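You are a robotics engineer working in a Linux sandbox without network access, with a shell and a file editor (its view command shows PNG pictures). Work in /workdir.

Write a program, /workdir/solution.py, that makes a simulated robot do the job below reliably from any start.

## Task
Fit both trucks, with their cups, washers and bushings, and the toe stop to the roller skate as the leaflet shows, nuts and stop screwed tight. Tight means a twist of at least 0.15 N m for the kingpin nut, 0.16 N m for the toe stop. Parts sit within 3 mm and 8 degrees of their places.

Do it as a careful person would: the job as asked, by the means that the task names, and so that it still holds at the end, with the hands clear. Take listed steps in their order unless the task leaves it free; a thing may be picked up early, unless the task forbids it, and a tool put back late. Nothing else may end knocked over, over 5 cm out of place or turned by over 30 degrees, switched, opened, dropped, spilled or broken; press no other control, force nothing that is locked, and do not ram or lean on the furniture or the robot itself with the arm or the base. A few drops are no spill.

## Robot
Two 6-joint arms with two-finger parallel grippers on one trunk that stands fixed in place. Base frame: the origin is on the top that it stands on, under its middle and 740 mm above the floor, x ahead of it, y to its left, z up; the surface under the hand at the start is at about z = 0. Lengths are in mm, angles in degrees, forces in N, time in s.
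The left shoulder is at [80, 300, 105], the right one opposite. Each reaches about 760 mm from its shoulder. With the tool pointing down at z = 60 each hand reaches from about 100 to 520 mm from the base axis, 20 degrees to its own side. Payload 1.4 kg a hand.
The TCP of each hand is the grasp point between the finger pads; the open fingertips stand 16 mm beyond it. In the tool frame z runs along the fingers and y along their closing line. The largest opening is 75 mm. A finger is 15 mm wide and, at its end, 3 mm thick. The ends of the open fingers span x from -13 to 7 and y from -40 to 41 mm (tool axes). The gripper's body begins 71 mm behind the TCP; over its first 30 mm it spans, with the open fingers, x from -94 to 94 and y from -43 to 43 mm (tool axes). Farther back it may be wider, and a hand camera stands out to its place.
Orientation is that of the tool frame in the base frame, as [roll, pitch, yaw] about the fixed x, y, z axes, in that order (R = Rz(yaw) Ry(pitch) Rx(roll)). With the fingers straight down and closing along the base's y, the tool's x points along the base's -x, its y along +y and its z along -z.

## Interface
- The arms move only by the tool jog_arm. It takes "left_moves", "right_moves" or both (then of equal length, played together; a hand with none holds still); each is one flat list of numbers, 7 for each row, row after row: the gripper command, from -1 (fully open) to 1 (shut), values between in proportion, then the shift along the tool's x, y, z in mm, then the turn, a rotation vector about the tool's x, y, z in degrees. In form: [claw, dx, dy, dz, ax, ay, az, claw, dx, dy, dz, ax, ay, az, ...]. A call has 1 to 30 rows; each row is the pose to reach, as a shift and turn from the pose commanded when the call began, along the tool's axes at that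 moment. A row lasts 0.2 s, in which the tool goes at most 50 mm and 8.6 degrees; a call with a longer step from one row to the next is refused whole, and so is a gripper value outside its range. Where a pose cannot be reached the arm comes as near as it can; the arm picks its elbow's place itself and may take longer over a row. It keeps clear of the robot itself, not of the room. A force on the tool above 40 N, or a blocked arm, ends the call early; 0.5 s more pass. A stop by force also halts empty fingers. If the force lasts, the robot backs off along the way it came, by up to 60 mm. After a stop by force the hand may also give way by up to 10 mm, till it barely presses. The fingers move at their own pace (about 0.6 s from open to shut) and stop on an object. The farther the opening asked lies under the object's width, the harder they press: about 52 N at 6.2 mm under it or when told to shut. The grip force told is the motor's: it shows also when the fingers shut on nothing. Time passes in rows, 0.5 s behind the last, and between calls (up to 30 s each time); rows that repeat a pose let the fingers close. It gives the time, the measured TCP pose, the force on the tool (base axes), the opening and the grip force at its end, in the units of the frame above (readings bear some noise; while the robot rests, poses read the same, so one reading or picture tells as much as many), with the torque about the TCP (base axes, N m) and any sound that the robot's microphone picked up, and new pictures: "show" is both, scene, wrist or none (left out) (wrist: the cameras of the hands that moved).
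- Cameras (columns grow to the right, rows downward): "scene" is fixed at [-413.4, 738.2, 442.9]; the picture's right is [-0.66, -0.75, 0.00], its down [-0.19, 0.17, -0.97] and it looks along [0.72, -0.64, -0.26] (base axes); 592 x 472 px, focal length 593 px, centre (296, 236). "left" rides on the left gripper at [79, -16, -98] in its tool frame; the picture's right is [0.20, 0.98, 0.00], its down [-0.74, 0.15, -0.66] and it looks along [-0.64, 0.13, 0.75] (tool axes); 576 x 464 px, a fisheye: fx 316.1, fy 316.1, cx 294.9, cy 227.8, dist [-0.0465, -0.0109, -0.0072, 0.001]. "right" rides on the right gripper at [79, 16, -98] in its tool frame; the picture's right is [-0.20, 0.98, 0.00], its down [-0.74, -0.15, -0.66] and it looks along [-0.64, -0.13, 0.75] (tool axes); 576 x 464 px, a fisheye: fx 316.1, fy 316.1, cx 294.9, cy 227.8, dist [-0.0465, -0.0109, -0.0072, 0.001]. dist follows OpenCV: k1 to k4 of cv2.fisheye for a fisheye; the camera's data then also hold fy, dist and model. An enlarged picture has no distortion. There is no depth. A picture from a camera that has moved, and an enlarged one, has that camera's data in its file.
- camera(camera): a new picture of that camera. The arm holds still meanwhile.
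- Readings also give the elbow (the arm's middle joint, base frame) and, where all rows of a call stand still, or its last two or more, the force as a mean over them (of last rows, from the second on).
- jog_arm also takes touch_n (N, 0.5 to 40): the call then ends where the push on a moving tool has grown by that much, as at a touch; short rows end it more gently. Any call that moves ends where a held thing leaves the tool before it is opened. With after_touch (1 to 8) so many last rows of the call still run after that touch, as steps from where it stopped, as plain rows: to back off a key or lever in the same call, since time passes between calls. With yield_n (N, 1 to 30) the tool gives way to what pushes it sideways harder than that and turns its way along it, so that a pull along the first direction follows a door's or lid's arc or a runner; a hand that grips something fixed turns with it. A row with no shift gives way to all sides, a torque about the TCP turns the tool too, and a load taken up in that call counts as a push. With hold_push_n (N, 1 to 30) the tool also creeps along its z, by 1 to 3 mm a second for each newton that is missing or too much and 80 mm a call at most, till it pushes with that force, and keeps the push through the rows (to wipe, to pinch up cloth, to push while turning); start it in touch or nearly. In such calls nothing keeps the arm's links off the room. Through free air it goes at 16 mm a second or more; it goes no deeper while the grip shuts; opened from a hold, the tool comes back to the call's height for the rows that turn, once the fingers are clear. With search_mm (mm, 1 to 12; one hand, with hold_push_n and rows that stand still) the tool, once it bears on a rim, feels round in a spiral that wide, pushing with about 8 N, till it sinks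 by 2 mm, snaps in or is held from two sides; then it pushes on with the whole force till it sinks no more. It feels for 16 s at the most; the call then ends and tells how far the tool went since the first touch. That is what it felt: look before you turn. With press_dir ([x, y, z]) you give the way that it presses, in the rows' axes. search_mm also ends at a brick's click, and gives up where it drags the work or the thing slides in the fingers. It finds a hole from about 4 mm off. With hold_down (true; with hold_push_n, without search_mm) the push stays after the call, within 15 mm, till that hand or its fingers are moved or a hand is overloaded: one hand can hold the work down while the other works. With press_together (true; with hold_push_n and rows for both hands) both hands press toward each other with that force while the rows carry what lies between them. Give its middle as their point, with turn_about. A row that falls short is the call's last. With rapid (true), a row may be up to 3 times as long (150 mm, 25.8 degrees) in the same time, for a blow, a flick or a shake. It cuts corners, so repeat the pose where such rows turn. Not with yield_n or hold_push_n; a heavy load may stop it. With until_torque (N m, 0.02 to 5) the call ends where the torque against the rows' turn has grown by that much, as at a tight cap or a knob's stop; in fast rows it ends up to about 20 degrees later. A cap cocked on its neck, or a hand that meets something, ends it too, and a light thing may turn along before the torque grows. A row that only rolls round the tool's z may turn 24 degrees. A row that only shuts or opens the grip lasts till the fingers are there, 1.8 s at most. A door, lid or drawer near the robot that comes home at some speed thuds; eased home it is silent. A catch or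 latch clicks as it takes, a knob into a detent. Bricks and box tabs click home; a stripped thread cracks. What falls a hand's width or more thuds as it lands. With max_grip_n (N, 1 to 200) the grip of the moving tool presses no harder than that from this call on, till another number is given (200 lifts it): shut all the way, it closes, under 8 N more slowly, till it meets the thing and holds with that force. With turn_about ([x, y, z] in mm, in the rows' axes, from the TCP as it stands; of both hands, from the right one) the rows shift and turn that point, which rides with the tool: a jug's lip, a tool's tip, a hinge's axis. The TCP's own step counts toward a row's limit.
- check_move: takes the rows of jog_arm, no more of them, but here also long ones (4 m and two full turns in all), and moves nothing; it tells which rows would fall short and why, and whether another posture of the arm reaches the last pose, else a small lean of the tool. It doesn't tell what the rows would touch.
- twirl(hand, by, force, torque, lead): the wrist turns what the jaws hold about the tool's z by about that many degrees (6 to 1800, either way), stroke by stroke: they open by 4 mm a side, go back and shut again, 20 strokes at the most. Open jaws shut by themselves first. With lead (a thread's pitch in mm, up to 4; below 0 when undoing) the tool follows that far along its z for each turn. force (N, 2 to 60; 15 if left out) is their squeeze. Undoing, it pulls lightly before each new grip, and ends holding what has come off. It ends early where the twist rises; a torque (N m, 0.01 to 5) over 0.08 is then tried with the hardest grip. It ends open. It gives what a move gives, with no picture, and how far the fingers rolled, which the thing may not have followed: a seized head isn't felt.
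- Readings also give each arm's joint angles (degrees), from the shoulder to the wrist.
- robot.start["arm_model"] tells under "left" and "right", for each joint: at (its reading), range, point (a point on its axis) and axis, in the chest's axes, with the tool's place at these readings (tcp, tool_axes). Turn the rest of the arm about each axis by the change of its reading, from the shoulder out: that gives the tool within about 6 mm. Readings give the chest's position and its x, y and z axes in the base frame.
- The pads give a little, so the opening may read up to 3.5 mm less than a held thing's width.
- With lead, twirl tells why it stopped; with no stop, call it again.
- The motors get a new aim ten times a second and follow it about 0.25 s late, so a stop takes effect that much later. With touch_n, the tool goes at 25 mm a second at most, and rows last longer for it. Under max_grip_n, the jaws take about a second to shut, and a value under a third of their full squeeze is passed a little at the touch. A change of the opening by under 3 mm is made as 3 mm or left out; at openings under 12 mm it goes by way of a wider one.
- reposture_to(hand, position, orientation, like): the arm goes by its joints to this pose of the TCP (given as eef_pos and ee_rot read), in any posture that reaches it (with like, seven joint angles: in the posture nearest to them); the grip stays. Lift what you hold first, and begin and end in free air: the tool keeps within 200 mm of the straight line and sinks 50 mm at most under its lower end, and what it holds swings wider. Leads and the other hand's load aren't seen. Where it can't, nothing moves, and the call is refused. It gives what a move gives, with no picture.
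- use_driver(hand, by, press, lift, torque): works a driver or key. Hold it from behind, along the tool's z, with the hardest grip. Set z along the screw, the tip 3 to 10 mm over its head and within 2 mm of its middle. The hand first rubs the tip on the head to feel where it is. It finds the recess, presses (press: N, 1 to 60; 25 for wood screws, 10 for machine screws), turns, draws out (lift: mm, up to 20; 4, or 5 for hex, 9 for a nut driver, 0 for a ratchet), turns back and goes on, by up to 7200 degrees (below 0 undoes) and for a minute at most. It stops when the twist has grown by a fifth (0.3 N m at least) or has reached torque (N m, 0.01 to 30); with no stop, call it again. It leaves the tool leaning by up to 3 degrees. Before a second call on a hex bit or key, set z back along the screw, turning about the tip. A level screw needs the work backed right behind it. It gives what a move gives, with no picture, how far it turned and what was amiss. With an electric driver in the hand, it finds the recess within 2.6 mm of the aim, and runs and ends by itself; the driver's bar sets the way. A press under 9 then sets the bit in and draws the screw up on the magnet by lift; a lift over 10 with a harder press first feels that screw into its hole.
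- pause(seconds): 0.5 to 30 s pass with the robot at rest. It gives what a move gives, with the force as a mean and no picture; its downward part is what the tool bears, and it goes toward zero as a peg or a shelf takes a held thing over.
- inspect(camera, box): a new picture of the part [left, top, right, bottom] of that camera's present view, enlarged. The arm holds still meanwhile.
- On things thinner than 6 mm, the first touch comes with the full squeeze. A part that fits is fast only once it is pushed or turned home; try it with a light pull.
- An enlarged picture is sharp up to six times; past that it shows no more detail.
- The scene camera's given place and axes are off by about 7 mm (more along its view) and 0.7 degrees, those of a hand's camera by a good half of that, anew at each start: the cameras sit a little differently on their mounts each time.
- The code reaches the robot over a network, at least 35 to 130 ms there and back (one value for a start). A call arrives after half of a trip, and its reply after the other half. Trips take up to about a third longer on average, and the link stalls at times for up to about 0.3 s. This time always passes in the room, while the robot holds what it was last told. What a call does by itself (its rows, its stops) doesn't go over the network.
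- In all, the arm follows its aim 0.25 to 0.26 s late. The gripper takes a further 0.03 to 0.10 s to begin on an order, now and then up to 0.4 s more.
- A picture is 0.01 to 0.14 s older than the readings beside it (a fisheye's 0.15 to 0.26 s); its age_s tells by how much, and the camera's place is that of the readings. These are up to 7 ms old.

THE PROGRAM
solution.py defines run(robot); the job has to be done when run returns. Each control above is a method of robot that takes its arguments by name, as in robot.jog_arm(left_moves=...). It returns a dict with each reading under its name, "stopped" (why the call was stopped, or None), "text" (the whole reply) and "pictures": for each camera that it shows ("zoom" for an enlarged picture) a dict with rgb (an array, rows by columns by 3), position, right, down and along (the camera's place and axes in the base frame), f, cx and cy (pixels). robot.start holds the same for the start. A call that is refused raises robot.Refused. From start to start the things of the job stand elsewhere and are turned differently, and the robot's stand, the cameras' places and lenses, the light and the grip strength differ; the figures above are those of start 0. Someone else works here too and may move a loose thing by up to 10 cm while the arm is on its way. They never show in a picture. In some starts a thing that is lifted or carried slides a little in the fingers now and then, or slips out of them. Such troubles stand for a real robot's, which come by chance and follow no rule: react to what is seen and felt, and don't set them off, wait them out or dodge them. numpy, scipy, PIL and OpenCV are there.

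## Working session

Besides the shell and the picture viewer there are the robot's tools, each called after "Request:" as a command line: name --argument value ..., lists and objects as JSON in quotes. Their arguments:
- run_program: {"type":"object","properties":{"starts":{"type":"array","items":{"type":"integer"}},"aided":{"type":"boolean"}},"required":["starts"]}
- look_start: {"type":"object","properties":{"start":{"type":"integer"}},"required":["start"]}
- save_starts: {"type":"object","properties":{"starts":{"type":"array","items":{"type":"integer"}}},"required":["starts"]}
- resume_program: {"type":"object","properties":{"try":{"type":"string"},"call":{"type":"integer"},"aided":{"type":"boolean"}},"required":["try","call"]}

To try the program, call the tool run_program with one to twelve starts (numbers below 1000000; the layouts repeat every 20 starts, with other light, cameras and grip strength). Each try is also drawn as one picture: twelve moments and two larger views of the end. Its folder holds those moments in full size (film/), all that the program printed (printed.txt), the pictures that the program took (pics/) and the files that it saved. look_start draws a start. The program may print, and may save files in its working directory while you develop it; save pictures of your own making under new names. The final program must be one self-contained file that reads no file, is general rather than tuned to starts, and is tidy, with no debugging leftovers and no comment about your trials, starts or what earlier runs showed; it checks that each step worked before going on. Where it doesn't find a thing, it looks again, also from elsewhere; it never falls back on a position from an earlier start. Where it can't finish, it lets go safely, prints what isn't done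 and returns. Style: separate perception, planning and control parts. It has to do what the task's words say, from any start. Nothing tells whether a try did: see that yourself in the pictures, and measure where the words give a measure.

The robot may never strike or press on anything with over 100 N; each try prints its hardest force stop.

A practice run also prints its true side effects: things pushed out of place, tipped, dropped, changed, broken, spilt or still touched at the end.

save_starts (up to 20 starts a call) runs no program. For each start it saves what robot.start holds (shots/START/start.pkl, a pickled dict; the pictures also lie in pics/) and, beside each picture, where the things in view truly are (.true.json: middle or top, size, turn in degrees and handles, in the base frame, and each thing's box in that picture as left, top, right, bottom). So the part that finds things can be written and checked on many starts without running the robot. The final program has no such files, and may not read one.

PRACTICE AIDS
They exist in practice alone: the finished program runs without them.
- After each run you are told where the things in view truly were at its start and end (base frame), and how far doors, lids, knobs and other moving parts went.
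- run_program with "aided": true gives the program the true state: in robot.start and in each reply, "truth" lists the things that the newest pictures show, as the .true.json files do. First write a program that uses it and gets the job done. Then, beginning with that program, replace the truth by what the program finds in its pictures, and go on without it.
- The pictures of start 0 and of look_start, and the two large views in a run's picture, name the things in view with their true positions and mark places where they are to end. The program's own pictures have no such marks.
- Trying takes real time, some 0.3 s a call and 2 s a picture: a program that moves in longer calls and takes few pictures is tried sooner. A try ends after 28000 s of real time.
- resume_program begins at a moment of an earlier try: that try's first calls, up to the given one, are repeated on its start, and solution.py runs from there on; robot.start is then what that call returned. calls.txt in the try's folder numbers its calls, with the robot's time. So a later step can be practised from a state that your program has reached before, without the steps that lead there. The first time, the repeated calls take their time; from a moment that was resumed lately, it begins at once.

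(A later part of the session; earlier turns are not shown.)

Request:
run_program --starts '[400,401,402,403,404,405,406,407,408,409,410,411]'

```text
start 400: the program ran to its end; ended at 1469 s after 812 calls; force stops 0; side effects: none; picture: runs/038_start400/film.png
truly, at the start (base frame, mm): pivot cup middle [199.0, -3.0, 20.0], turned 143.0 degrees; cushion washer middle [223.0, 263.0, 23.0], turned -90.0 degrees; yellow bushing middle [180.0, 357.0, 6.0], turned -21.0 degrees; skate truck middle [394.0, 330.0, 26.0], turned -112.0 degrees; yellow bushing middle [227.0, 88.0, 18.0], turned 8.0 degrees; cushion washer middle [223.0, 318.0, 23.0], turned -90.0 degrees; pivot cup middle [263.0, -193.0, 20.0], turned 8.0 degrees; cushion washer middle [223.0, -227.0, 23.0], turned -90.0 degrees; yellow bushing middle [177.0, -79.0, 11.0], turned -91.0 degrees; skate truck middle [400.0, -317.0, 21.0], turned 60.0 degrees; yellow bushing middle [289.0, -229.0, 18.0], turned -14.0 degrees; cushion washer middle [223.0, -282.0, 23.0], turned -90.0 degrees; kingpin nut middle [219.0, 221.0, 18.0], turned 142.0 degrees; kingpin nut middle [179.0, 272.0, 11.0], turned -116.0 degrees; toe stop middle [183.0, -171.0, 19.0], turned -94.0 degrees; right wheel of the rear truck middle [443.0, 304.0, 39.0], turned to -8.9 degrees (shut 0.0, open 360.0)
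truly, at the end (base frame, mm): pivot cup middle [319.0, 93.0, 211.0], turned 176.0 degrees; cushion washer middle [317.0, 57.0, 208.0], turned -54.0 degrees; skate truck middle [319.0, 70.0, 223.0], turned 88.0 degrees; yellow bushing middle [318.0, 57.0, 215.0], turned -30.0 degrees; cushion washer middle [318.0, -11.0, 208.0], turned -131.0 degrees; yellow bushing middle [318.0, -11.0, 215.0], turned 152.0 degrees; skate truck middle [318.0, -24.0, 223.0], turned -91.0 degrees; kingpin nut middle [318.0, 57.0, 246.0], turned 43.0 degrees; kingpin nut middle [318.0, -11.0, 246.0], turned -93.0 degrees; toe stop middle [318.0, -83.0, 232.0], turned -17.0 degrees; skate leaflet middle [565.0, 288.0, 133.0], turned -89.0 degrees; right wheel of the rear truck middle [264.0, 82.0, 233.0], turned to 28.8 degrees (shut 0.0, open 360.0); left wheel of the rear truck middle [374.0, 79.0, 233.0], turned to -12.2 degrees (shut 0.0, open 360.0); roller skate middle [318.0, 15.0, 132.0], turned -90.0 degrees; right wheel of the front truck middle [372.0, -35.0, 233.0], turned to -22.8 degrees (shut 0.0, open 360.0); left wheel of the front truck middle [262.0, -33.0, 233.0], turned to -57.3 degrees (shut 0.0, open 360.0)
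truly, parts that move: right wheel of the rear truck turns from 0 (shut) to 360 (open) degrees: -8.9 at the start, -9.8 to 28.8 on the way, 28.8 at the end; right wheel of the front truck turns from 0 (shut) to 360 (open) degrees: -16 at the start, -22.8 to -12.8 on the way, -22.8 at the end; left wheel of the rear truck turns from 0 (shut) to 360 (open) degrees: -8.9 at the start, -12.2 to -8.9 on the way, -12.2 at the end; left wheel of the front truck turns from 0 (shut) to 360 (open) degrees: -38.6 at the start, -57.3 to -38.6 on the way, -57.3 at the end
Fitting the front lower bushing: a bushing was moved.
The rear nut is down and holds a twist of 0.31 N m.
Fitting the front nut: the right hand doesn't hold the part as it should.
Fitting the front nut: a nut lay where it can't be gripped.
The front nut is down and holds a twist of 0.52 N m.
The toe stop is down and holds a twist of 0.48 N m.
All parts are fitted and tight.

start 401: the program ran to its end; ended at 1312 s after 738 calls; force stops 0; side effects: none; picture: runs/038_start401/film.png
truly, at the start (base frame, mm): cushion washer middle [223.0, 163.0, 23.0], turned -90.0 degrees; yellow bushing middle [228.0, 92.0, 18.0], turned 147.0 degrees; skate truck middle [367.0, 247.0, 22.0], turned 63.0 degrees; yellow bushing middle [283.0, 257.0, 12.0], turned -39.0 degrees; cushion washer middle [223.0, 218.0, 23.0], turned -90.0 degrees; pivot cup middle [221.0, -20.0, 20.0], turned 149.0 degrees; cushion washer middle [223.0, -327.0, 23.0], turned -90.0 degrees; yellow bushing middle [229.0, -84.0, 18.0], turned 115.0 degrees; skate truck middle [335.0, -432.0, 21.0], turned 36.0 degrees; yellow bushing middle [271.0, -407.0, 18.0], turned 104.0 degrees; cushion washer middle [223.0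, -382.0, 23.0], turned -90.0 degrees; kingpin nut middle [178.0, 52.0, 11.0], turned -39.0 degrees; kingpin nut middle [285.0, 108.0, 18.0], turned -133.0 degrees; toe stop middle [210.0, -179.0, 31.0], turned -100.0 degrees; left wheel of the rear truck middle [417.0, 227.0, 40.0], turned to 2.3 degrees (shut 0.0, open 360.0); right wheel of the rear truck middle [322.0, 281.0, 28.0], turned to 3.6 degrees (shut 0.0, open 360.0)
truly, at the end (base frame, mm): skate truck middle [318.0, -30.0, 223.0], turned 89.0 degrees; yellow bushing middle [318.0, -111.0, 232.0], turned 145.0 degrees; cushion washer middle [318.0, -110.0, 240.0], turned -73.0 degrees; cushion washer middle [318.0, -110.0, 208.0], turned -111.0 degrees; skate truck middle [317.0, -124.0, 223.0], turned -92.0 degrees; yellow bushing middle [317.0, -111.0, 215.0], turned 112.0 degrees; kingpin nut middle [317.0, -111.0, 246.0], turned 98.0 degrees; kingpin nut middle [318.0, -43.0, 246.0], turned -61.0 degrees; toe stop middle [317.0, -183.0, 232.0], turned -17.0 degrees; right wheel of the front truck middle [372.0, -137.0, 233.0], turned to -27.0 degrees (shut 0.0, open 360.0); left wheel of the front truck middle [262.0, -133.0, 233.0], turned to -32.5 degrees (shut 0.0, open 360.0); roller skate middle [317.0, -84.0, 132.0], turned -90.0 degrees; skate leaflet middle [576.0, 200.0, 133.0], turned -92.0 degrees; skate kit board middle [318.0, -82.0, 21.0], turned -90.0 degrees; left wheel of the rear truck middle [373.0, -21.0, 233.0], turned to -3.2 degrees (shut 0.0, open 360.0); right wheel of the rear truck middle [263.0, -18.0, 233.0], turned to 3.4 degrees (shut 0.0, open 360.0)
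truly, parts that move: left wheel of the rear truck turns from 0 (shut) to 360 (open) degrees: 2.3 at the start, -5.7 to 3.3 on the way, -3.2 at the end; right wheel of the rear truck turns from 0 (shut) to 360 (open) degrees: 3.6 at the start, 3.3 to 3.9 on the way, 3.4 at the end; right wheel of the front truck turns from 0 (shut) to 360 (open) degrees: -23.2 at the start, -27 to -22.5 on the way, -27 at the end; left wheel of the front truck turns from 0 (shut) to 360 (open) degrees: -7 at the start, -32.5 to -5.7 on the way, -32.5 at the end
Fitting the front truck: a truck lies otherwise than it seemed.
Fitting the front upper bushing: a bushing lies otherwise than it seemed.
The rear nut is down and holds a twist of 0.25 N m.
The front nut is down and holds a twist of 0.48 N m.
The toe stop is down and holds a twist of 0.45 N m.
All parts are fitted and tight.

start 402: the program ran to its end; ended at 1286 s after 782 calls; force stops 0; side effects: none; picture: runs/038_start402/film.png
truly, at the start (base frame, mm): pivot cup middle [273.0, 96.0, 20.0], turned 69.0 degrees; cushion washer middle [273.0, 263.0, 23.0], turned -90.0 degrees; yellow bushing middle [275.0, 218.0, 18.0], turned 66.0 degrees; skate truck middle [413.0, 253.0, 32.0], turned 90.0 degrees; yellow bushing middle [328.0, 339.0, 18.0], turned 39.0 degrees; cushion washer middle [273.0, 318.0, 23.0], turned -90.0 degrees; pivot cup middle [285.0, -95.0, 20.0], turned -113.0 degrees; cushion washer middle [273.0, -227.0, 23.0], turned -90.0 degrees; yellow bushing middle [426.0, -349.0, 6.0], turned 151.0 degrees; skate truck middle [413.0, -227.0, 32.0], turned -90.0 degrees; yellow bushing middle [219.0, -263.0, 10.0], turned 102.0 degrees; cushion washer middle [273.0,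 -282.0, 23.0], turned -90.0 degrees; kingpin nut middle [240.0, 44.0, 18.0], turned -85.0 degrees; kingpin nut middle [258.0, 158.0, 18.0], turned -23.0 degrees; toe stop middle [261.0, -34.0, 31.0], turned 54.0 degrees; right wheel of the rear truck middle [358.0, 264.0, 42.0], turned to -0.0 degrees (shut 0.0, open 360.0)
truly, at the end (base frame, mm): pivot cup middle [368.0, 93.0, 211.0], turned -15.0 degrees; cushion washer middle [368.0, 56.0, 208.0], turned -48.0 degrees; yellow bushing middle [367.0, 57.0, 232.0], turned 89.0 degrees; skate truck middle [368.0, 70.0, 223.0], turned 89.0 degrees; yellow bushing middle [368.0, 56.0, 215.0], turned 43.0 degrees; cushion washer middle [368.0, 57.0, 240.0], turned -63.0 degrees; pivot cup middle [368.0, -47.0, 211.0], turned -161.0 degrees; cushion washer middle [369.0, -10.0, 240.0], turned -139.0 degrees; yellow bushing middle [368.0, -10.0, 215.0], turned 176.0 degrees; skate truck middle [368.0, -24.0, 223.0], turned -91.0 degrees; yellow bushing middle [367.0, -10.0, 232.0], turned 106.0 degrees; cushion washer middle [367.0, -10.0, 208.0], turned 20.0 degrees; kingpin nut middle [368.0, 57.0, 246.0], turned -117.0 degrees; kingpin nut middle [368.0, -11.0, 246.0], turned -72.0 degrees; toe stop middle [368.0, -83.0, 232.0], turned 121.0 degrees; right wheel of the rear truck middle [313.0, 82.0, 233.0], turned to -0.5 degrees (shut 0.0, open 360.0)
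truly, parts that move: right wheel of the rear truck turns from 0 (shut) to 360 (open) degrees: -0 at the start, -0.5 to -0 on the way, -0.5 at the end; left wheel of the front truck turns from 0 (shut) to 360 (open) degrees: -0 at the start, -0.9 to -0 on the way, -0.9 at the end; left wheel of the rear truck turns from 0 (shut) to 360 (open) degrees: -0 at the start, -0.5 to -0 on the way, -0.4 at the end; right wheel of the front truck turns from 0 (shut) to 360 (open) degrees: -0 at the start, -0.9 to -0 on the way, -0.9 at the end
Fitting the front cup: a cup was moved.
The rear nut is down and holds a twist of 0.24 N m.
The front nut is down and holds a twist of 0.29 N m.
The toe stop is down and holds a twist of 0.63 N m.
All parts are fitted and tight.

start 403: the program ran to its end; ended at 1474 s after 853 calls; force stops 0; side effects: none; picture: runs/038_start403/film.png
truly, at the start (base frame, mm): pivot cup middle [283.0, -53.0, 20.0], turned 12.0 degrees; cushion washer middle [273.0, 213.0, 23.0], turned -90.0 degrees; yellow bushing middle [275.0, 110.0, 18.0], turned 107.0 degrees; skate truck middle [376.0, 365.0, 14.0], turned -70.0 degrees; yellow bushing middle [216.0, 23.0, 10.0], turned -100.0 degrees; cushion washer middle [273.0, 268.0, 23.0], turned -90.0 degrees; pivot cup middle [250.0, -18.0, 20.0], turned -122.0 degrees; cushion washer middle [273.0, -277.0, 23.0], turned -90.0 degrees; yellow bushing middle [336.0, -189.0, 18.0], turned -132.0 degrees; skate truck middle [489.0, -280.0, 22.0], turned 30.0 degrees; yellow bushing middle [436.0, -349.0, 18.0], turned -179.0 degrees; cushion washer middle [273.0, -332.0, 23.0], turned -90.0 degrees; kingpin nut middle [229.0, -125.0, 11.0], turned -113.0 degrees;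 kingpin nut middle [324.0, 105.0, 18.0], turned 150.0 degrees; toe stop middle [380.0, -297.0, 31.0], turned 76.0 degrees; left wheel of the rear truck middle [326.0, 341.0, 27.0], turned to -117.2 degrees (shut 0.0, open 360.0)
truly, at the end (base frame, mm): pivot cup middle [369.0, 43.0, 211.0], turned -49.0 degrees; cushion washer middle [367.0, -61.0, 240.0], turned -55.0 degrees; yellow bushing middle [368.0, 8.0, 232.0], turned 52.0 degrees; skate truck middle [369.0, 20.0, 223.0], turned 88.0 degrees; yellow bushing middle [367.0, -61.0, 232.0], turned 146.0 degrees; cushion washer middle [367.0, 6.0, 240.0], turned -71.0 degrees; cushion washer middle [367.0, -60.0, 208.0], turned -114.0 degrees; yellow bushing middle [367.0, -60.0, 215.0], turned -178.0 degrees; skate truck middle [367.0, -73.0, 223.0], turned -92.0 degrees; yellow bushing middle [368.0, 7.0, 215.0], turned 160.0 degrees; kingpin nut middle [367.0, -61.0, 246.0], turned 118.0 degrees; kingpin nut middle [368.0, 7.0, 246.0], turned -180.0 degrees; toe stop middle [367.0, -133.0, 232.0], turned 119.0 degrees; left wheel of the front truck middle [312.0, -82.0, 233.0], turned to -22.3 degrees (shut 0.0, open 360.0); right wheel of the front truck middle [422.0, -86.0, 233.0], turned to 3.8 degrees (shut 0.0, open 360.0); skate leaflet middle [624.0, 254.0, 133.0], turned -90.0 degrees
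truly, parts that move: left wheel of the rear truck turns from 0 (shut) to 360 (open) degrees: -117.2 at the start, -124.1 to -117.2 on the way, -124.1 at the end; right wheel of the front truck turns from 0 (shut) to 360 (open) degrees: 2.3 at the start, 2.2 to 4.9 on the way, 3.8 at the end; left wheel of the front truck turns from 0 (shut) to 360 (open) degrees: 3.7 at the start, -24.5 to 3.7 on the way, -22.3 at the end; right wheel of the rear truck turns from 0 (shut) to 360 (open) degrees: -34 at the start, -40.6 to -33.9 on the way, -40.6 at the end
Fitting the front cup: a cup lay where it can't be gripped.
Fitting the front cup: a cup lay where it can't be gripped.
Fitting the front cup: a cup was moved.
Fitting the rear lower bushing: a bushing was moved.
The rear nut is down and holds a twist of 0.29 N m.
The front nut is down and holds a twist of 0.42 N m.
The toe stop is down and holds a twist of 0.50 N m.
All parts are fitted and tight.

start 404: the program ran to its end; ended at 1357 s after 783 calls; force stops 0; side effects: none; picture: runs/038_start404/film.png
truly, at the start (base frame, mm): pivot cup middle [304.0, 222.0, 20.0], turned -16.0 degrees; cushion washer middle [273.0, 313.0, 23.0], turned -90.0 degrees; yellow bushing middle [327.0, 264.0, 18.0], turned -51.0 degrees; skate truck middle [472.0, 354.0, 26.0], turned -155.0 degrees; yellow bushing middle [214.0, 381.0, 6.0], turned -68.0 degrees; cushion washer middle [273.0, 368.0, 23.0], turned -90.0 degrees; pivot cup middle [429.0, -256.0, 20.0], turned 179.0 degrees; cushion washer middle [273.0, -177.0, 23.0], turned -90.0 degrees; yellow bushing middle [211.0, -109.0, 6.0], turned -121.0 degrees; skate truck middle [413.0, -177.0, 32.0], turned -90.0 degrees; cushion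 washer middle [273.0, -232.0, 23.0], turned -90.0 degrees; kingpin nut middle [265.0, 259.0, 18.0], turned 117.0 degrees; toe stop middle [308.0, -87.0, 31.0], turned 12.0 degrees; right wheel of the rear truck middle [490.0, 302.0, 39.0], turned to -7.8 degrees (shut 0.0, open 360.0); left wheel of the rear truck middle [444.0, 402.0, 39.0], turned to -7.8 degrees (shut 0.0, open 360.0); left wheel of the front truck middle [358.0, -188.0, 42.0], turned to -0.0 degrees (shut 0.0, open 360.0)
truly, at the end (base frame, mm): cushion washer middle [367.0, 39.0, 208.0], turned -60.0 degrees; yellow bushing middle [368.0, 40.0, 215.0], turned -21.0 degrees; skate truck middle [368.0, 120.0, 223.0], turned 89.0 degrees; cushion washer middle [368.0, 107.0, 208.0], turned 159.0 degrees; pivot cup middle [367.0, 3.0, 211.0], turned -135.0 degrees; yellow bushing middle [368.0, 39.0, 232.0], turned -75.0 degrees; skate truck middle [367.0, 26.0, 223.0], turned -92.0 degrees; yellow bushing middle [368.0, 106.0, 215.0], turned 177.0 degrees; kingpin nut middle [367.0, 39.0, 246.0], turned 170.0 degrees; kingpin nut middle [368.0, 107.0, 246.0], turned 30.0 degrees; toe stop middle [367.0, -33.0, 232.0], turned 19.0 degrees; right wheel of the rear truck middle [313.0, 132.0, 233.0], turned to -20.4 degrees (shut 0.0, open 360.0); left wheel of the rear truck middle [423.0, 129.0, 233.0], turned to -21.9 degrees (shut 0.0, open 360.0); roller skate middle [368.0, 66.0, 132.0], turned -90.0 degrees; skate leaflet middle [620.0, 397.0, 133.0], turned -91.0 degrees; skate kit board middle [368.0, 68.0, 21.0], turned -90.0 degrees
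truly, parts that move: right wheel of the rear truck turns from 0 (shut) to 360 (open) degrees: -7.8 at the start, -21 to -6.6 on the way, -20.4 at the end; left wheel of the rear truck turns from 0 (shut) to 360 (open) degrees: -7.8 at the start, -22.5 to -7.8 on the way, -21.9 at the end; left wheel of the front truck turns from 0 (shut) to 360 (open) degrees: -0 at the start, -1.4 to -0 on the way, -1.2 at the end; right wheel of the front truck turns from 0 (shut) to 360 (open) degrees: -0 at the start, -1.4 to -0 on the way, -1.2 at the end
The rear nut is down and holds a twist of 0.34 N m.
The front nut is down and holds a twist of 0.26 N m.
The toe stop is down and holds a twist of 0.59 N m.
All parts are fitted and tight.

start 405: the program ran to its end; ended at 1373 s after 843 calls; force stops 0; side effects: none; picture: runs/038_start405/film.png
truly, at the start (base frame, mm): pivot cup middle [266.0, 78.0, 20.0], turned -90.0 degrees; cushion washer middle [273.0, 263.0, 23.0], turned -90.0 degrees; yellow bushing middle [334.0, 298.0, 18.0], turned -128.0 degrees; skate truck middle [409.0, 305.0, 26.0], turned 60.0 degrees; yellow bushing middle [294.0, 375.0, 6.0], turned 139.0 degrees; cushion washer middle [273.0, 318.0, 23.0], turned -90.0 degrees; pivot cup middle [254.0, 195.0, 20.0], turned -130.0 degrees; cushion washer middle [273.0, -227.0, 23.0], turned -90.0 degrees; yellow bushing middle [240.0, -94.0, 18.0], turned -68.0 degrees; skate truck middle [422.0, -315.0, 22.0], turned -33.0 degrees; yellow bushing middle [313.0, -224.0, 18.0], turned -103.0 degrees; cushion washer middle [273.0, -282.0, 23.0], turned -90.0 degrees; kingpin nut middle [305.0, 159.0, 18.0], turned -52.0 degrees; kingpin nut middle [321.0, 209.0,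 18.0], turned -153.0 degrees; toe stop middle [252.0, 2.0, 31.0], turned 65.0 degrees; right wheel of the rear truck middle [364.0, 337.0, 39.0], turned to -7.5 degrees (shut 0.0, open 360.0)
truly, at the end (base frame, mm): pivot cup middle [368.0, 92.0, 211.0], turned -152.0 degrees; skate truck middle [368.0, 69.0, 223.0], turned 88.0 degrees; yellow bushing middle [368.0, 57.0, 215.0], turned 152.0 degrees; pivot cup middle [367.0, -47.0, 211.0], turned 165.0 degrees; cushion washer middle [367.0, -10.0, 240.0], turned -134.0 degrees; yellow bushing middle [367.0, -12.0, 215.0], turned -20.0 degrees; skate truck middle [366.0, -24.0, 223.0], turned -91.0 degrees; yellow bushing middle [368.0, -11.0, 232.0], turned -45.0 degrees; cushion washer middle [368.0, -10.0, 208.0], turned -118.0 degrees; kingpin nut middle [367.0, -11.0, 246.0], turned -27.0 degrees; kingpin nut middle [368.0, 57.0, 246.0], turned -87.0 degrees; toe stop middle [367.0, -83.0, 232.0], turned 141.0 degrees; right wheel of the rear truck middle [313.0, 82.0, 233.0], turned to -5.6 degrees (shut 0.0, open 360.0); left wheel of the rear truck middle [423.0, 78.0, 233.0], turned to -31.1 degrees (shut 0.0, open 360.0); skate leaflet middle [621.0, 319.0, 133.0], turned -92.0 degrees; left wheel of the front truck middle [311.0, -33.0, 233.0], turned to 2.5 degrees (shut 0.0, open 360.0)
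truly, parts that move: right wheel of the rear truck turns from 0 (shut) to 360 (open) degrees: -7.5 at the start, -7.5 to -5.6 on the way, -5.6 at the end; right wheel of the front truck turns from 0 (shut) to 360 (open) degrees: 2.6 at the start, -13.4 to 4.2 on the way, -13.4 at the end; left wheel of the front truck turns from 0 (shut) to 360 (open) degrees: 3.9 at the start, 2.5 to 5 on the way, 2.5 at the end; left wheel of the rear truck turns from 0 (shut) to 360 (open) degrees: -7.5 at the start, -31.1 to -7.5 on the way, -31.1 at the end
The rear nut is down and holds a twist of 0.32 N m.
Fitting the front nut: the left arm doesn't reach that far.
The front nut is down and holds a twist of 0.28 N m.
The toe stop is down and holds a twist of 0.51 N m.
All parts are fitted and tight.

start 406: the program ran to its end; ended at 1293 s after 747 calls; force stops 0; side effects: none; picture: runs/038_start406/film.png
truly, at the start (base frame, mm): pivot cup middle [228.0, -201.0, 8.0], turned -165.0 degrees; cushion washer middle [273.0, 213.0, 23.0], turned -90.0 degrees; yellow bushing middle [272.0, 50.0, 18.0], turned 140.0 degrees; skate truck middle [432.0, 255.0, 26.0], turned 65.0 degrees; yellow bushing middle [337.0, 144.0, 18.0], turned -64.0 degrees; cushion washer middle [273.0, 268.0, 23.0], turned -90.0 degrees; pivot cup middle [250.0, -106.0, 20.0], turned -166.0 degrees; cushion washer middle [273.0, -277.0, 23.0], turned -90.0 degrees; yellow bushing middle [273.0, -182.0, 18.0], turned -74.0 degrees; skate truck middle [413.0, -277.0, 32.0], turned -90.0 degrees; yellow bushing middle [487.0, -340.0, 18.0], turned -172.0 degrees; cushion washer middle [273.0, -332.0, 23.0], turned -90.0 degrees; kingpin nut middle [242.0, 126.0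, 18.0], turned 87.0 degrees; kingpin nut middle [239.0, -48.0, 18.0], turned 131.0 degrees; toe stop middle [325.0, -206.0, 31.0], turned 48.0 degrees; right wheel of the rear truck middle [385.0, 284.0, 39.0], turned to -0.7 degrees (shut 0.0, open 360.0)
truly, at the end (base frame, mm): pivot cup middle [368.0, -96.0, 211.0], turned -155.0 degrees; cushion washer middle [369.0, 7.0, 208.0], turned -45.0 degrees; yellow bushing middle [369.0, 8.0, 232.0], turned 111.0 degrees; skate truck middle [369.0, 20.0, 223.0], turned 89.0 degrees; yellow bushing middle [368.0, 7.0, 215.0], turned -96.0 degrees; cushion washer middle [369.0, 8.0, 240.0], turned 159.0 degrees; pivot cup middle [369.0, 43.0, 211.0], turned -139.0 degrees; cushion washer middle [369.0, -60.0, 208.0], turned -122.0 degrees; yellow bushing middle [368.0, -60.0, 232.0], turned -104.0 degrees; skate truck middle [368.0, -73.0, 223.0], turned -92.0 degrees; yellow bushing middle [369.0, -60.0, 215.0], turned 137.0 degrees; cushion washer middle [369.0, -60.0, 240.0], turned -115.0 degrees; kingpin nut middle [369.0, 8.0, 246.0], turned 40.0 degrees; kingpin nut middle [369.0, -60.0, 246.0], turned -153.0 degrees; toe stop middle [369.0, -132.0, 232.0], turned 49.0 degrees; left wheel of the front truck middle [313.0, -82.0, 233.0], turned to -1.6 degrees (shut 0.0, open 360.0)
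truly, parts that move: right wheel of the rear truck turns from 0 (shut) to 360 (open) degrees: -0.7 at the start, -4.7 to 5.8 on the way, -4.6 at the end; left wheel of the front truck turns from 0 (shut) to 360 (open) degrees: -0 at the start, -1.6 to -0 on the way, -1.6 at the end; left wheel of the rear truck turns from 0 (shut) to 360 (open) degrees: -0.8 at the start, -17.5 to -0.8 on the way, -17.5 at the end; right wheel of the front truck turns from 0 (shut) to 360 (open) degrees: -0 at the start, -1.6 to -0 on the way, -1.6 at the end
Fitting the rear upper bushing: the left arm was stopped: stopped in row 22 (left hand): the held thing left the tool; the commanded pose is now the measured one.
The rear nut is down and holds a twist of 0.28 N m.
The front nut is down and holds a twist of 0.25 N m.
The toe stop is down and holds a twist of 0.24 N m.
All parts are fitted and tight.

start 407: the program ran to its end; ended at 1401 s after 823 calls; force stops 0; side effects: none; picture: runs/038_start407/film.png
truly, at the start (base frame, mm): pivot cup middle [251.0, 269.0, 20.0], turned 79.0 degrees; cushion washer middle [223.0, 363.0, 23.0], turned -90.0 degrees; yellow bushing middle [239.0, 308.0, 18.0], turned 112.0 degrees; skate truck middle [371.0, 423.0, 26.0], turned 83.0 degrees; yellow bushing middle [291.0, 472.0, 10.0], turned -16.0 degrees; cushion washer middle [223.0, 418.0, 23.0], turned -90.0 degrees; pivot cup middle [191.0, -68.0, 20.0], turned 32.0 degrees; cushion washer middle [223.0, -127.0, 23.0], turned -90.0 degrees; yellow bushing middle [169.0, 41.0, 10.0], turned 80.0 degrees; skate truck middle [391.0, -176.0, 26.0], turned -87.0 degrees; yellow bushing middle [478.0, -120.0, 6.0], turned -107.0 degrees; cushion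 washer middle [223.0, -182.0, 23.0], turned -90.0 degrees; kingpin nut middle [175.0, 96.0, 10.0], turned -81.0 degrees; toe stop middle [280.0, -139.0, 31.0], turned 135.0 degrees; left wheel of the rear truck middle [426.0, 421.0, 39.0], turned to -1.0 degrees (shut 0.0, open 360.0); right wheel of the front truck middle [446.0, -180.0, 39.0], turned to -7.5 degrees (shut 0.0, open 360.0)
truly, at the end (base frame, mm): pivot cup middle [318.0, 193.0, 211.0], turned 85.0 degrees; cushion washer middle [317.0, 89.0, 208.0], turned 143.0 degrees; skate truck middle [317.0, 170.0, 223.0], turned 87.0 degrees; yellow bushing middle [318.0, 156.0, 232.0], turned 113.0 degrees; skate truck middle [317.0, 76.0, 223.0], turned -91.0 degrees; yellow bushing middle [317.0, 88.0, 215.0], turned -4.0 degrees; kingpin nut middle [318.0, 89.0, 246.0], turned -71.0 degrees; kingpin nut middle [318.0, 157.0, 246.0], turned 103.0 degrees; toe stop middle [317.0, 17.0, 232.0], turned 135.0 degrees; right wheel of the rear truck middle [263.0, 183.0, 233.0], turned to -4.4 degrees (shut 0.0, open 360.0); left wheel of the rear truck middle [373.0, 178.0, 233.0], turned to -26.9 degrees (shut 0.0, open 360.0); roller skate middle [318.0, 115.0, 132.0], turned -90.0 degrees; skate leaflet middle [566.0, 412.0, 133.0], turned -90.0 degrees; skate kit board middle [318.0, 118.0, 21.0], turned -90.0 degrees; right wheel of the front truck middle [372.0, 64.0, 233.0], turned to -7.8 degrees (shut 0.0, open 360.0); left wheel of the front truck middle [262.0, 66.0, 233.0], turned to -7.9 degrees (shut 0.0, open 360.0)
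truly, parts that move: left wheel of the rear truck turns from 0 (shut) to 360 (open) degrees: -1 at the start, -26.9 to -1 on the way, -26.9 at the end; right wheel of the front truck turns from 0 (shut) to 360 (open) degrees: -7.5 at the start, -7.9 to -7.5 on the way, -7.8 at the end; left wheel of the front truck turns from 0 (shut) to 360 (open) degrees: -7.4 at the start, -8 to -7.4 on the way, -7.9 at the end; right wheel of the rear truck turns from 0 (shut) to 360 (open) degrees: -1 at the start, -4.4 to -1 on the way, -4.4 at the end
Fitting the rear nut: a nut was moved.
The rear nut is down and holds a twist of 0.25 N m.
Fitting the front nut: the front nut doesn't go on.
The front nut is down and holds a twist of 0.32 N m.
The toe stop is down and holds a twist of 0.49 N m.
All parts are fitted and tight.

start 408: the program ran to its end; ended at 1306 s after 768 calls; force stops 0; side effects: none; picture: runs/038_start408/film.png
truly, at the start (base frame, mm): pivot cup middle [222.0, 8.0, 20.0], turned -128.0 degrees; cushion washer middle [223.0, 263.0, 23.0], turned -90.0 degrees; yellow bushing middle [271.0, 263.0, 18.0], turned -90.0 degrees; skate truck middle [399.0, 339.0, 22.0], turned -9.0 degrees; cushion washer middle [223.0, 318.0, 23.0], turned -90.0 degrees; pivot cup middle [189.0, -93.0, 20.0], turned 75.0 degrees; cushion washer middle [223.0, -227.0, 23.0], turned -90.0 degrees; yellow bushing middle [405.0, -309.0, 18.0], turned 97.0 degrees; skate truck middle [363.0, -227.0, 32.0], turned -90.0 degrees; yellow bushing middle [304.0, -287.0, 18.0], turned -90.0 degrees; cushion washer middle [223.0, -282.0, 23.0], turned -90.0 degrees; kingpin nut middle [178.0, 115.0, 11.0], turned -136.0 degrees; kingpin nut middle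 [204.0, 54.0, 18.0], turned 58.0 degrees; toe stop middle [179.0, -151.0, 19.0], turned 69.0 degrees; left wheel of the rear truck middle [397.0, 285.0, 40.0], turned to -29.4 degrees (shut 0.0, open 360.0); right wheel of the front truck middle [418.0, -238.0, 42.0], turned to -0.0 degrees (shut 0.0, open 360.0)
truly, at the end (base frame, mm): pivot cup middle [318.0, 93.0, 211.0], turned 159.0 degrees; cushion washer middle [318.0, 56.0, 208.0], turned 179.0 degrees; yellow bushing middle [318.0, 56.0, 215.0], turned -55.0 degrees; skate truck middle [318.0, 70.0, 223.0], turned 89.0 degrees; cushion washer middle [317.0, 56.0, 240.0], turned 156.0 degrees; pivot cup middle [317.0, -47.0, 211.0], turned 88.0 degrees; cushion washer middle [318.0, -12.0, 208.0], turned -4.0 degrees; yellow bushing middle [318.0, -11.0, 215.0], turned 146.0 degrees; skate truck middle [317.0, -24.0, 223.0], turned -91.0 degrees; kingpin nut middle [318.0, -11.0, 246.0], turned -20.0 degrees; kingpin nut middle [318.0, 57.0, 246.0], turned 46.0 degrees; toe stop middle [317.0, -83.0, 232.0], turned 69.0 degrees; skate leaflet middle [578.0, 293.0, 133.0], turned -92.0 degrees; right wheel of the rear truck middle [263.0, 82.0, 233.0], turned to -6.3 degrees (shut 0.0, open 360.0); left wheel of the rear truck middle [373.0, 79.0, 233.0], turned to -34.9 degrees (shut 0.0, open 360.0); right wheel of the front truck middle [372.0, -36.0, 233.0], turned to -1.3 degrees (shut 0.0, open 360.0)
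truly, parts that move: left wheel of the rear truck turns from 0 (shut) to 360 (open) degrees: -29.4 at the start, -34.9 to -27.8 on the way, -34.9 at the end; right wheel of the front truck turns from 0 (shut) to 360 (open) degrees: -0 at the start, -1.3 to -0 on the way, -1.3 at the end; left wheel of the front truck turns from 0 (shut) to 360 (open) degrees: -0 at the start, -1.3 to -0 on the way, -1.3 at the end; right wheel of the rear truck turns from 0 (shut) to 360 (open) degrees: -4.9 at the start, -6.3 to -4.9 on the way, -6.3 at the end
Fitting the front upper bushing: a bushing lies otherwise than it seemed.
The rear nut is down and holds a twist of 0.28 N m.
The front nut is down and holds a twist of 0.47 N m.
The toe stop is down and holds a twist of 0.50 N m.
All parts are fitted and tight.

start 409: the program ran to its end; ended at 1333 s after 820 calls; force stops 0; side effects: none; picture: runs/038_start409/film.png
truly, at the start (base frame, mm): pivot cup middle [329.0, -133.0, 20.0], turned -8.0 degrees; cushion washer middle [273.0, 313.0, 23.0], turned -90.0 degrees; yellow bushing middle [228.0, 318.0, 11.0], turned -157.0 degrees; skate truck middle [413.0, 303.0, 32.0], turned 90.0 degrees; yellow bushing middle [321.0, 368.0, 18.0], turned -90.0 degrees; cushion washer middle [273.0, 368.0, 23.0], turned -90.0 degrees; pivot cup middle [255.0, 180.0, 20.0], turned -15.0 degrees; cushion washer middle [273.0, -177.0, 23.0], turned -90.0 degrees; yellow bushing middle [321.0, -177.0, 18.0], turned -90.0 degrees; skate truck middle [450.0, -213.0, 26.0], turned -72.0 degrees; yellow bushing middle [321.0, -232.0, 18.0], turned -90.0 degrees; cushion washer middle [273.0, -232.0, 23.0], turned -90.0 degrees; kingpin nut middle [312.0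, 317.0, 18.0], turned 156.0 degrees; toe stop middle [245.0, -84.0, 31.0], turned -172.0 degrees; right wheel of the rear truck middle [358.0, 314.0, 42.0], turned to -0.0 degrees (shut 0.0, open 360.0); left wheel of the rear truck middle [468.0, 314.0, 42.0], turned to -0.0 degrees (shut 0.0, open 360.0)
truly, at the end (base frame, mm): pivot cup middle [368.0, 3.0, 211.0], turned -41.0 degrees; yellow bushing middle [367.0, 39.0, 232.0], turned -23.0 degrees; skate truck middle [367.0, 120.0, 223.0], turned 87.0 degrees; yellow bushing middle [367.0, 106.0, 215.0], turned -87.0 degrees; cushion washer middle [368.0, 107.0, 208.0], turned -54.0 degrees; pivot cup middle [368.0, 143.0, 211.0], turned 22.0 degrees; skate truck middle [368.0, 26.0, 223.0], turned -91.0 degrees; yellow bushing middle [367.0, 39.0, 215.0], turned -114.0 degrees; cushion washer middle [367.0, 39.0, 208.0], turned -121.0 degrees; kingpin nut middle [368.0, 38.0, 246.0], turned -154.0 degrees; kingpin nut middle [368.0, 106.0, 246.0], turned -131.0 degrees; toe stop middle [368.0, -34.0, 232.0], turned -99.0 degrees; right wheel of the rear truck middle [313.0, 133.0, 233.0], turned to -2.0 degrees (shut 0.0, open 360.0); left wheel of the rear truck middle [423.0, 128.0, 233.0], turned to -2.0 degrees (shut 0.0, open 360.0); roller skate middle [368.0, 65.0, 132.0], turned -90.0 degrees; skate leaflet middle [618.0, 323.0, 133.0], turned -90.0 degrees
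truly, parts that move: right wheel of the rear truck turns from 0 (shut) to 360 (open) degrees: -0 at the start, -2 to -0 on the way, -2 at the end; left wheel of the rear truck turns from 0 (shut) to 360 (open) degrees: -0 at the start, -2 to -0 on the way, -2 at the end; left wheel of the front truck turns from 0 (shut) to 360 (open) degrees: -7.3 at the start, -7.3 to 20.8 on the way, 15.3 at the end; right wheel of the front truck turns from 0 (shut) to 360 (open) degrees: -7.3 at the start, -77.9 to -6.1 on the way, -74.4 at the end
Fitting the rear cup: a cup was moved.
Fitting the front truck: the right arm was stopped: stopped in row 7 (right hand): the held thing left the tool; the commanded pose is now the measured one.
The rear nut is down and holds a twist of 0.26 N m.
The front nut is down and holds a twist of 0.55 N m.
The toe stop is down and holds a twist of 0.72 N m.
All parts are fitted and tight.

start 410: the program ran to its end; ended at 1256 s after 727 calls; force stops 0; side effects: none; picture: runs/038_start410/film.png
truly, at the start (base frame, mm): pivot cup middle [267.0, -102.0, 20.0], turned -13.0 degrees; cushion washer middle [273.0, 163.0, 23.0], turned -90.0 degrees; yellow bushing middle [333.0, 94.0, 18.0], turned -118.0 degrees; skate truck middle [498.0, 171.0, 25.0], turned -174.0 degrees; yellow bushing middle [321.0, 218.0, 18.0], turned -90.0 degrees; cushion washer middle [273.0, 218.0, 23.0], turned -90.0 degrees; pivot cup middle [266.0, -21.0, 20.0], turned 0.0 degrees; cushion washer middle [273.0, -327.0, 23.0], turned -90.0 degrees; yellow bushing middle [389.0, -305.0, 18.0], turned 51.0 degrees; skate truck middle [458.0, -384.0, 22.0], turned -20.0 degrees; yellow bushing middle [388.0, -410.0, 18.0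], turned 17.0 degrees; cushion washer middle [273.0, -382.0, 23.0], turned -90.0 degrees; kingpin nut middle [321.0, 155.0, 18.0], turned 178.0 degrees; toe stop middle [325.0, -271.0, 31.0], turned -114.0 degrees; right wheel of the front truck middle [482.0, -336.0, 40.0], turned to -19.9 degrees (shut 0.0, open 360.0); left wheel of the rear truck middle [496.0, 226.0, 39.0], turned to -6.6 degrees (shut 0.0, open 360.0)
truly, at the end (base frame, mm): pivot cup middle [367.0, -147.0, 211.0], turned -11.0 degrees; cushion washer middle [368.0, -44.0, 240.0], turned -42.0 degrees; yellow bushing middle [367.0, -42.0, 232.0], turned -145.0 degrees; skate truck middle [368.0, -31.0, 223.0], turned 88.0 degrees; yellow bushing middle [368.0, -111.0, 232.0], turned -58.0 degrees; cushion washer middle [368.0, -110.0, 240.0], turned -61.0 degrees; pivot cup middle [368.0, -7.0, 211.0], turned -1.0 degrees; cushion washer middle [368.0, -110.0, 208.0], turned -123.0 degrees; yellow bushing middle [367.0, -111.0, 215.0], turned 101.0 degrees; skate truck middle [367.0, -124.0, 223.0], turned -92.0 degrees; yellow bushing middle [367.0, -44.0, 215.0], turned 75.0 degrees; cushion washer middle [367.0, -42.0, 208.0], turned -93.0 degrees; kingpin nut middle [368.0, -43.0, 246.0], turned -150.0 degrees; kingpin nut middle [367.0, -111.0, 246.0], turned -140.0 degrees; toe stop middle [367.0, -183.0, 232.0], turned -119.0 degrees; left wheel of the front truck middle [312.0, -133.0, 233.0], turned to -8.9 degrees (shut 0.0, open 360.0)
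truly, parts that move: right wheel of the front truck turns from 0 (shut) to 360 (open) degrees: -19.9 at the start, -25.6 to -19.5 on the way, -25.6 at the end; left wheel of the rear truck turns from 0 (shut) to 360 (open) degrees: -6.6 at the start, -6.6 to -0.5 on the way, -2.8 at the end; left wheel of the front truck turns from 0 (shut) to 360 (open) degrees: -1.8 at the start, -8.9 to -1.5 on the way, -8.9 at the end; right wheel of the rear truck turns from 0 (shut) to 360 (open) degrees: -7.5 at the start, -20 to -7.5 on the way, -17.3 at the end
Fitting the rear nut: the left arm doesn't reach that far.
The rear nut is down and holds a twist of 0.34 N m.
The front nut is down and holds a twist of 0.63 N m.
The toe stop is down and holds a twist of 0.42 N m.
All parts are fitted and tight.

start 411: the program ran to its end; ended at 1270 s after 719 calls; force stops 0; side effects: none; picture: runs/038_start411/film.png
truly, at the start (base frame, mm): pivot cup middle [202.0, -104.0, 20.0], turned 118.0 degrees; cushion washer middle [223.0, 263.0, 23.0], turned -90.0 degrees; yellow bushing middle [209.0, 28.0, 18.0], turned 140.0 degrees; skate truck middle [393.0, 320.0, 22.0], turned 2.0 degrees; yellow bushing middle [286.0, 374.0, 6.0], turned 22.0 degrees; cushion washer middle [223.0, 318.0, 23.0], turned -90.0 degrees; pivot cup middle [282.0, 164.0, 20.0], turned 135.0 degrees; cushion washer middle [223.0, -227.0, 23.0], turned -90.0 degrees; yellow bushing middle [375.0, -309.0, 18.0], turned 33.0 degrees; skate truck middle [363.0, -227.0, 32.0], turned -90.0 degrees; yellow bushing middle [416.0, -294.0, 18.0], turned 103.0 degrees; cushion washer middle [223.0, -282.0, 23.0], turned -90.0 degrees; kingpin nut middle [226.0, 204.0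, 18.0], turned -149.0 degrees; kingpin nut middle [222.0, -37.0, 18.0], turned -31.0 degrees; toe stop middle [270.0, -167.0, 31.0], turned 75.0 degrees; left wheel of the rear truck middle [400.0, 267.0, 40.0], turned to -29.5 degrees (shut 0.0, open 360.0)
truly, at the end (base frame, mm): pivot cup middle [317.0, -47.0, 211.0], turned 111.0 degrees; cushion washer middle [318.0, 57.0, 208.0], turned 179.0 degrees; skate truck middle [318.0, 70.0, 223.0], turned 88.0 degrees; yellow bushing middle [318.0, 57.0, 215.0], turned 23.0 degrees; pivot cup middle [318.0, 93.0, 211.0], turned 175.0 degrees; cushion washer middle [317.0, -11.0, 208.0], turned -139.0 degrees; yellow bushing middle [317.0, -11.0, 215.0], turned 61.0 degrees; skate truck middle [317.0, -24.0, 223.0], turned -91.0 degrees; kingpin nut middle [318.0, 57.0, 246.0], turned -98.0 degrees; kingpin nut middle [318.0, -11.0, 246.0], turned 24.0 degrees; toe stop middle [317.0, -83.0, 232.0], turned 148.0 degrees; skate leaflet middle [562.0, 289.0, 133.0], turned -90.0 degrees; right wheel of the rear truck middle [264.0, 82.0, 233.0], turned to -18.3 degrees (shut 0.0, open 360.0); left wheel of the rear truck middle [373.0, 79.0, 233.0], turned to -46.4 degrees (shut 0.0, open 360.0); right wheel of the front truck middle [372.0, -35.0, 233.0], turned to -0.4 degrees (shut 0.0, open 360.0); left wheel of the front truck middle [262.0, -34.0, 233.0], turned to -0.4 degrees (shut 0.0, open 360.0)
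truly, parts that move: left wheel of the rear truck turns from 0 (shut) to 360 (open) degrees: -29.5 at the start, -47.7 to -29.5 on the way, -46.4 at the end; right wheel of the front truck turns from 0 (shut) to 360 (open) degrees: -0 at the start, -0.4 to -0 on the way, -0.4 at the end; left wheel of the front truck turns from 0 (shut) to 360 (open) degrees: -0 at the start, -0.4 to -0 on the way, -0.4 at the end; right wheel of the rear truck turns from 0 (shut) to 360 (open) degrees: -6.9 at the start, -18.4 to -6.9 on the way, -18.3 at the end
The rear nut is down and holds a twist of 0.41 N m.
The front nut is down and holds a twist of 0.27 N m.
The toe stop is down and holds a twist of 0.55 N m.
All parts are fitted and tight.
```

View /workdir/runs/038_start409/film.png

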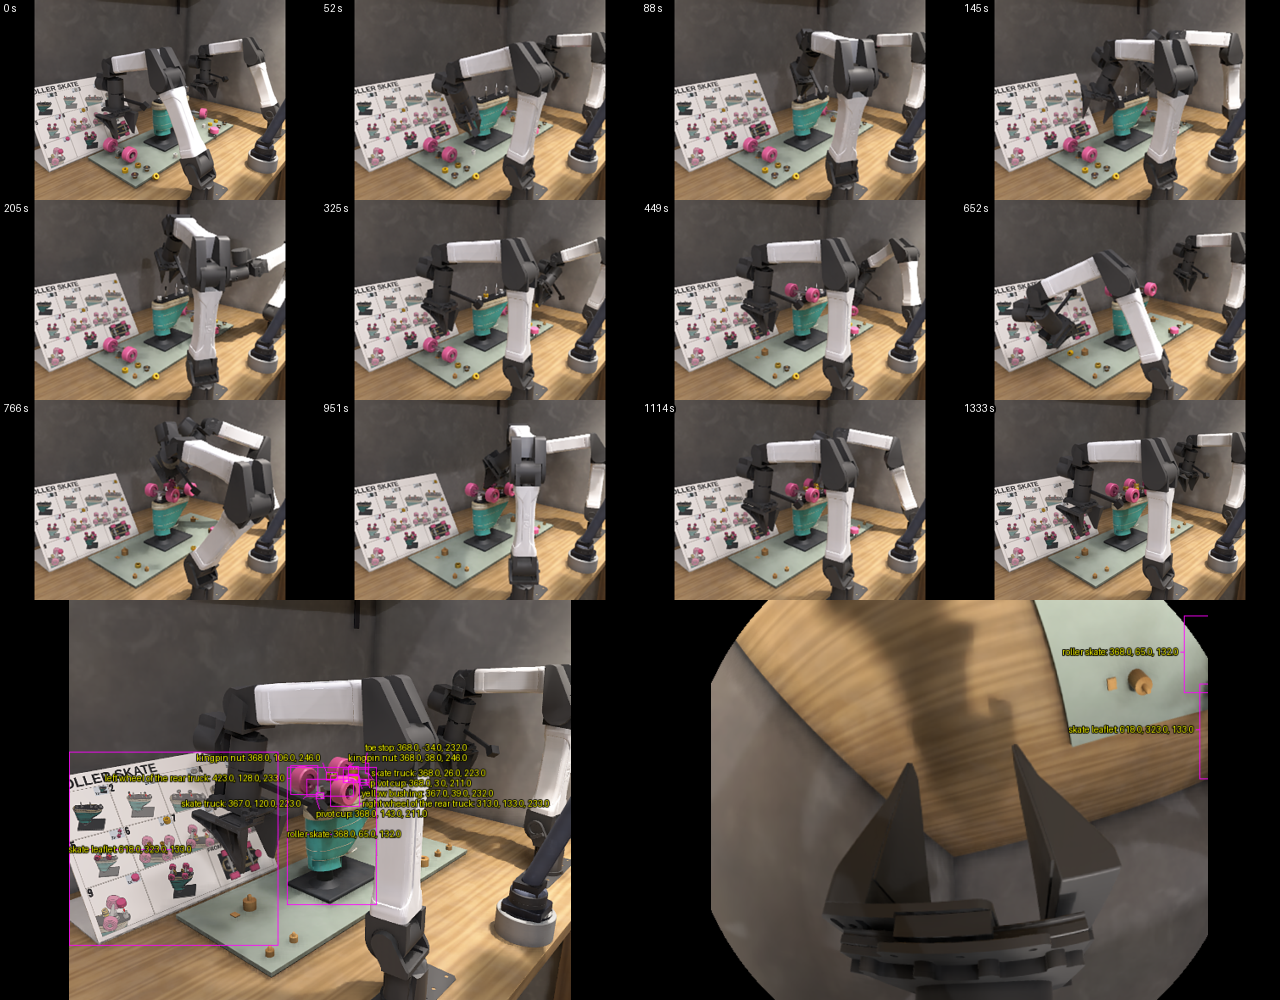

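```bash
cd /workdir && ls runs/038_start409 runs/038_start409/film && cp solution.py old/final_v3.py && mkdir -p old/src_v3 && cp src/*.py old/src_v3/
```

```text
runs/038_start409:
calls.txt
film
film.png
pics
printed.txt
solution.py

runs/038_start409/film:
00_0s.png
01_52s.png
02_88s.png
03_145s.png
04_205s.png
05_325s.png
06_449s.png
07_652s.png
08_766s.png
09_951s.png
10_1114s.png
11_1333s.png
```

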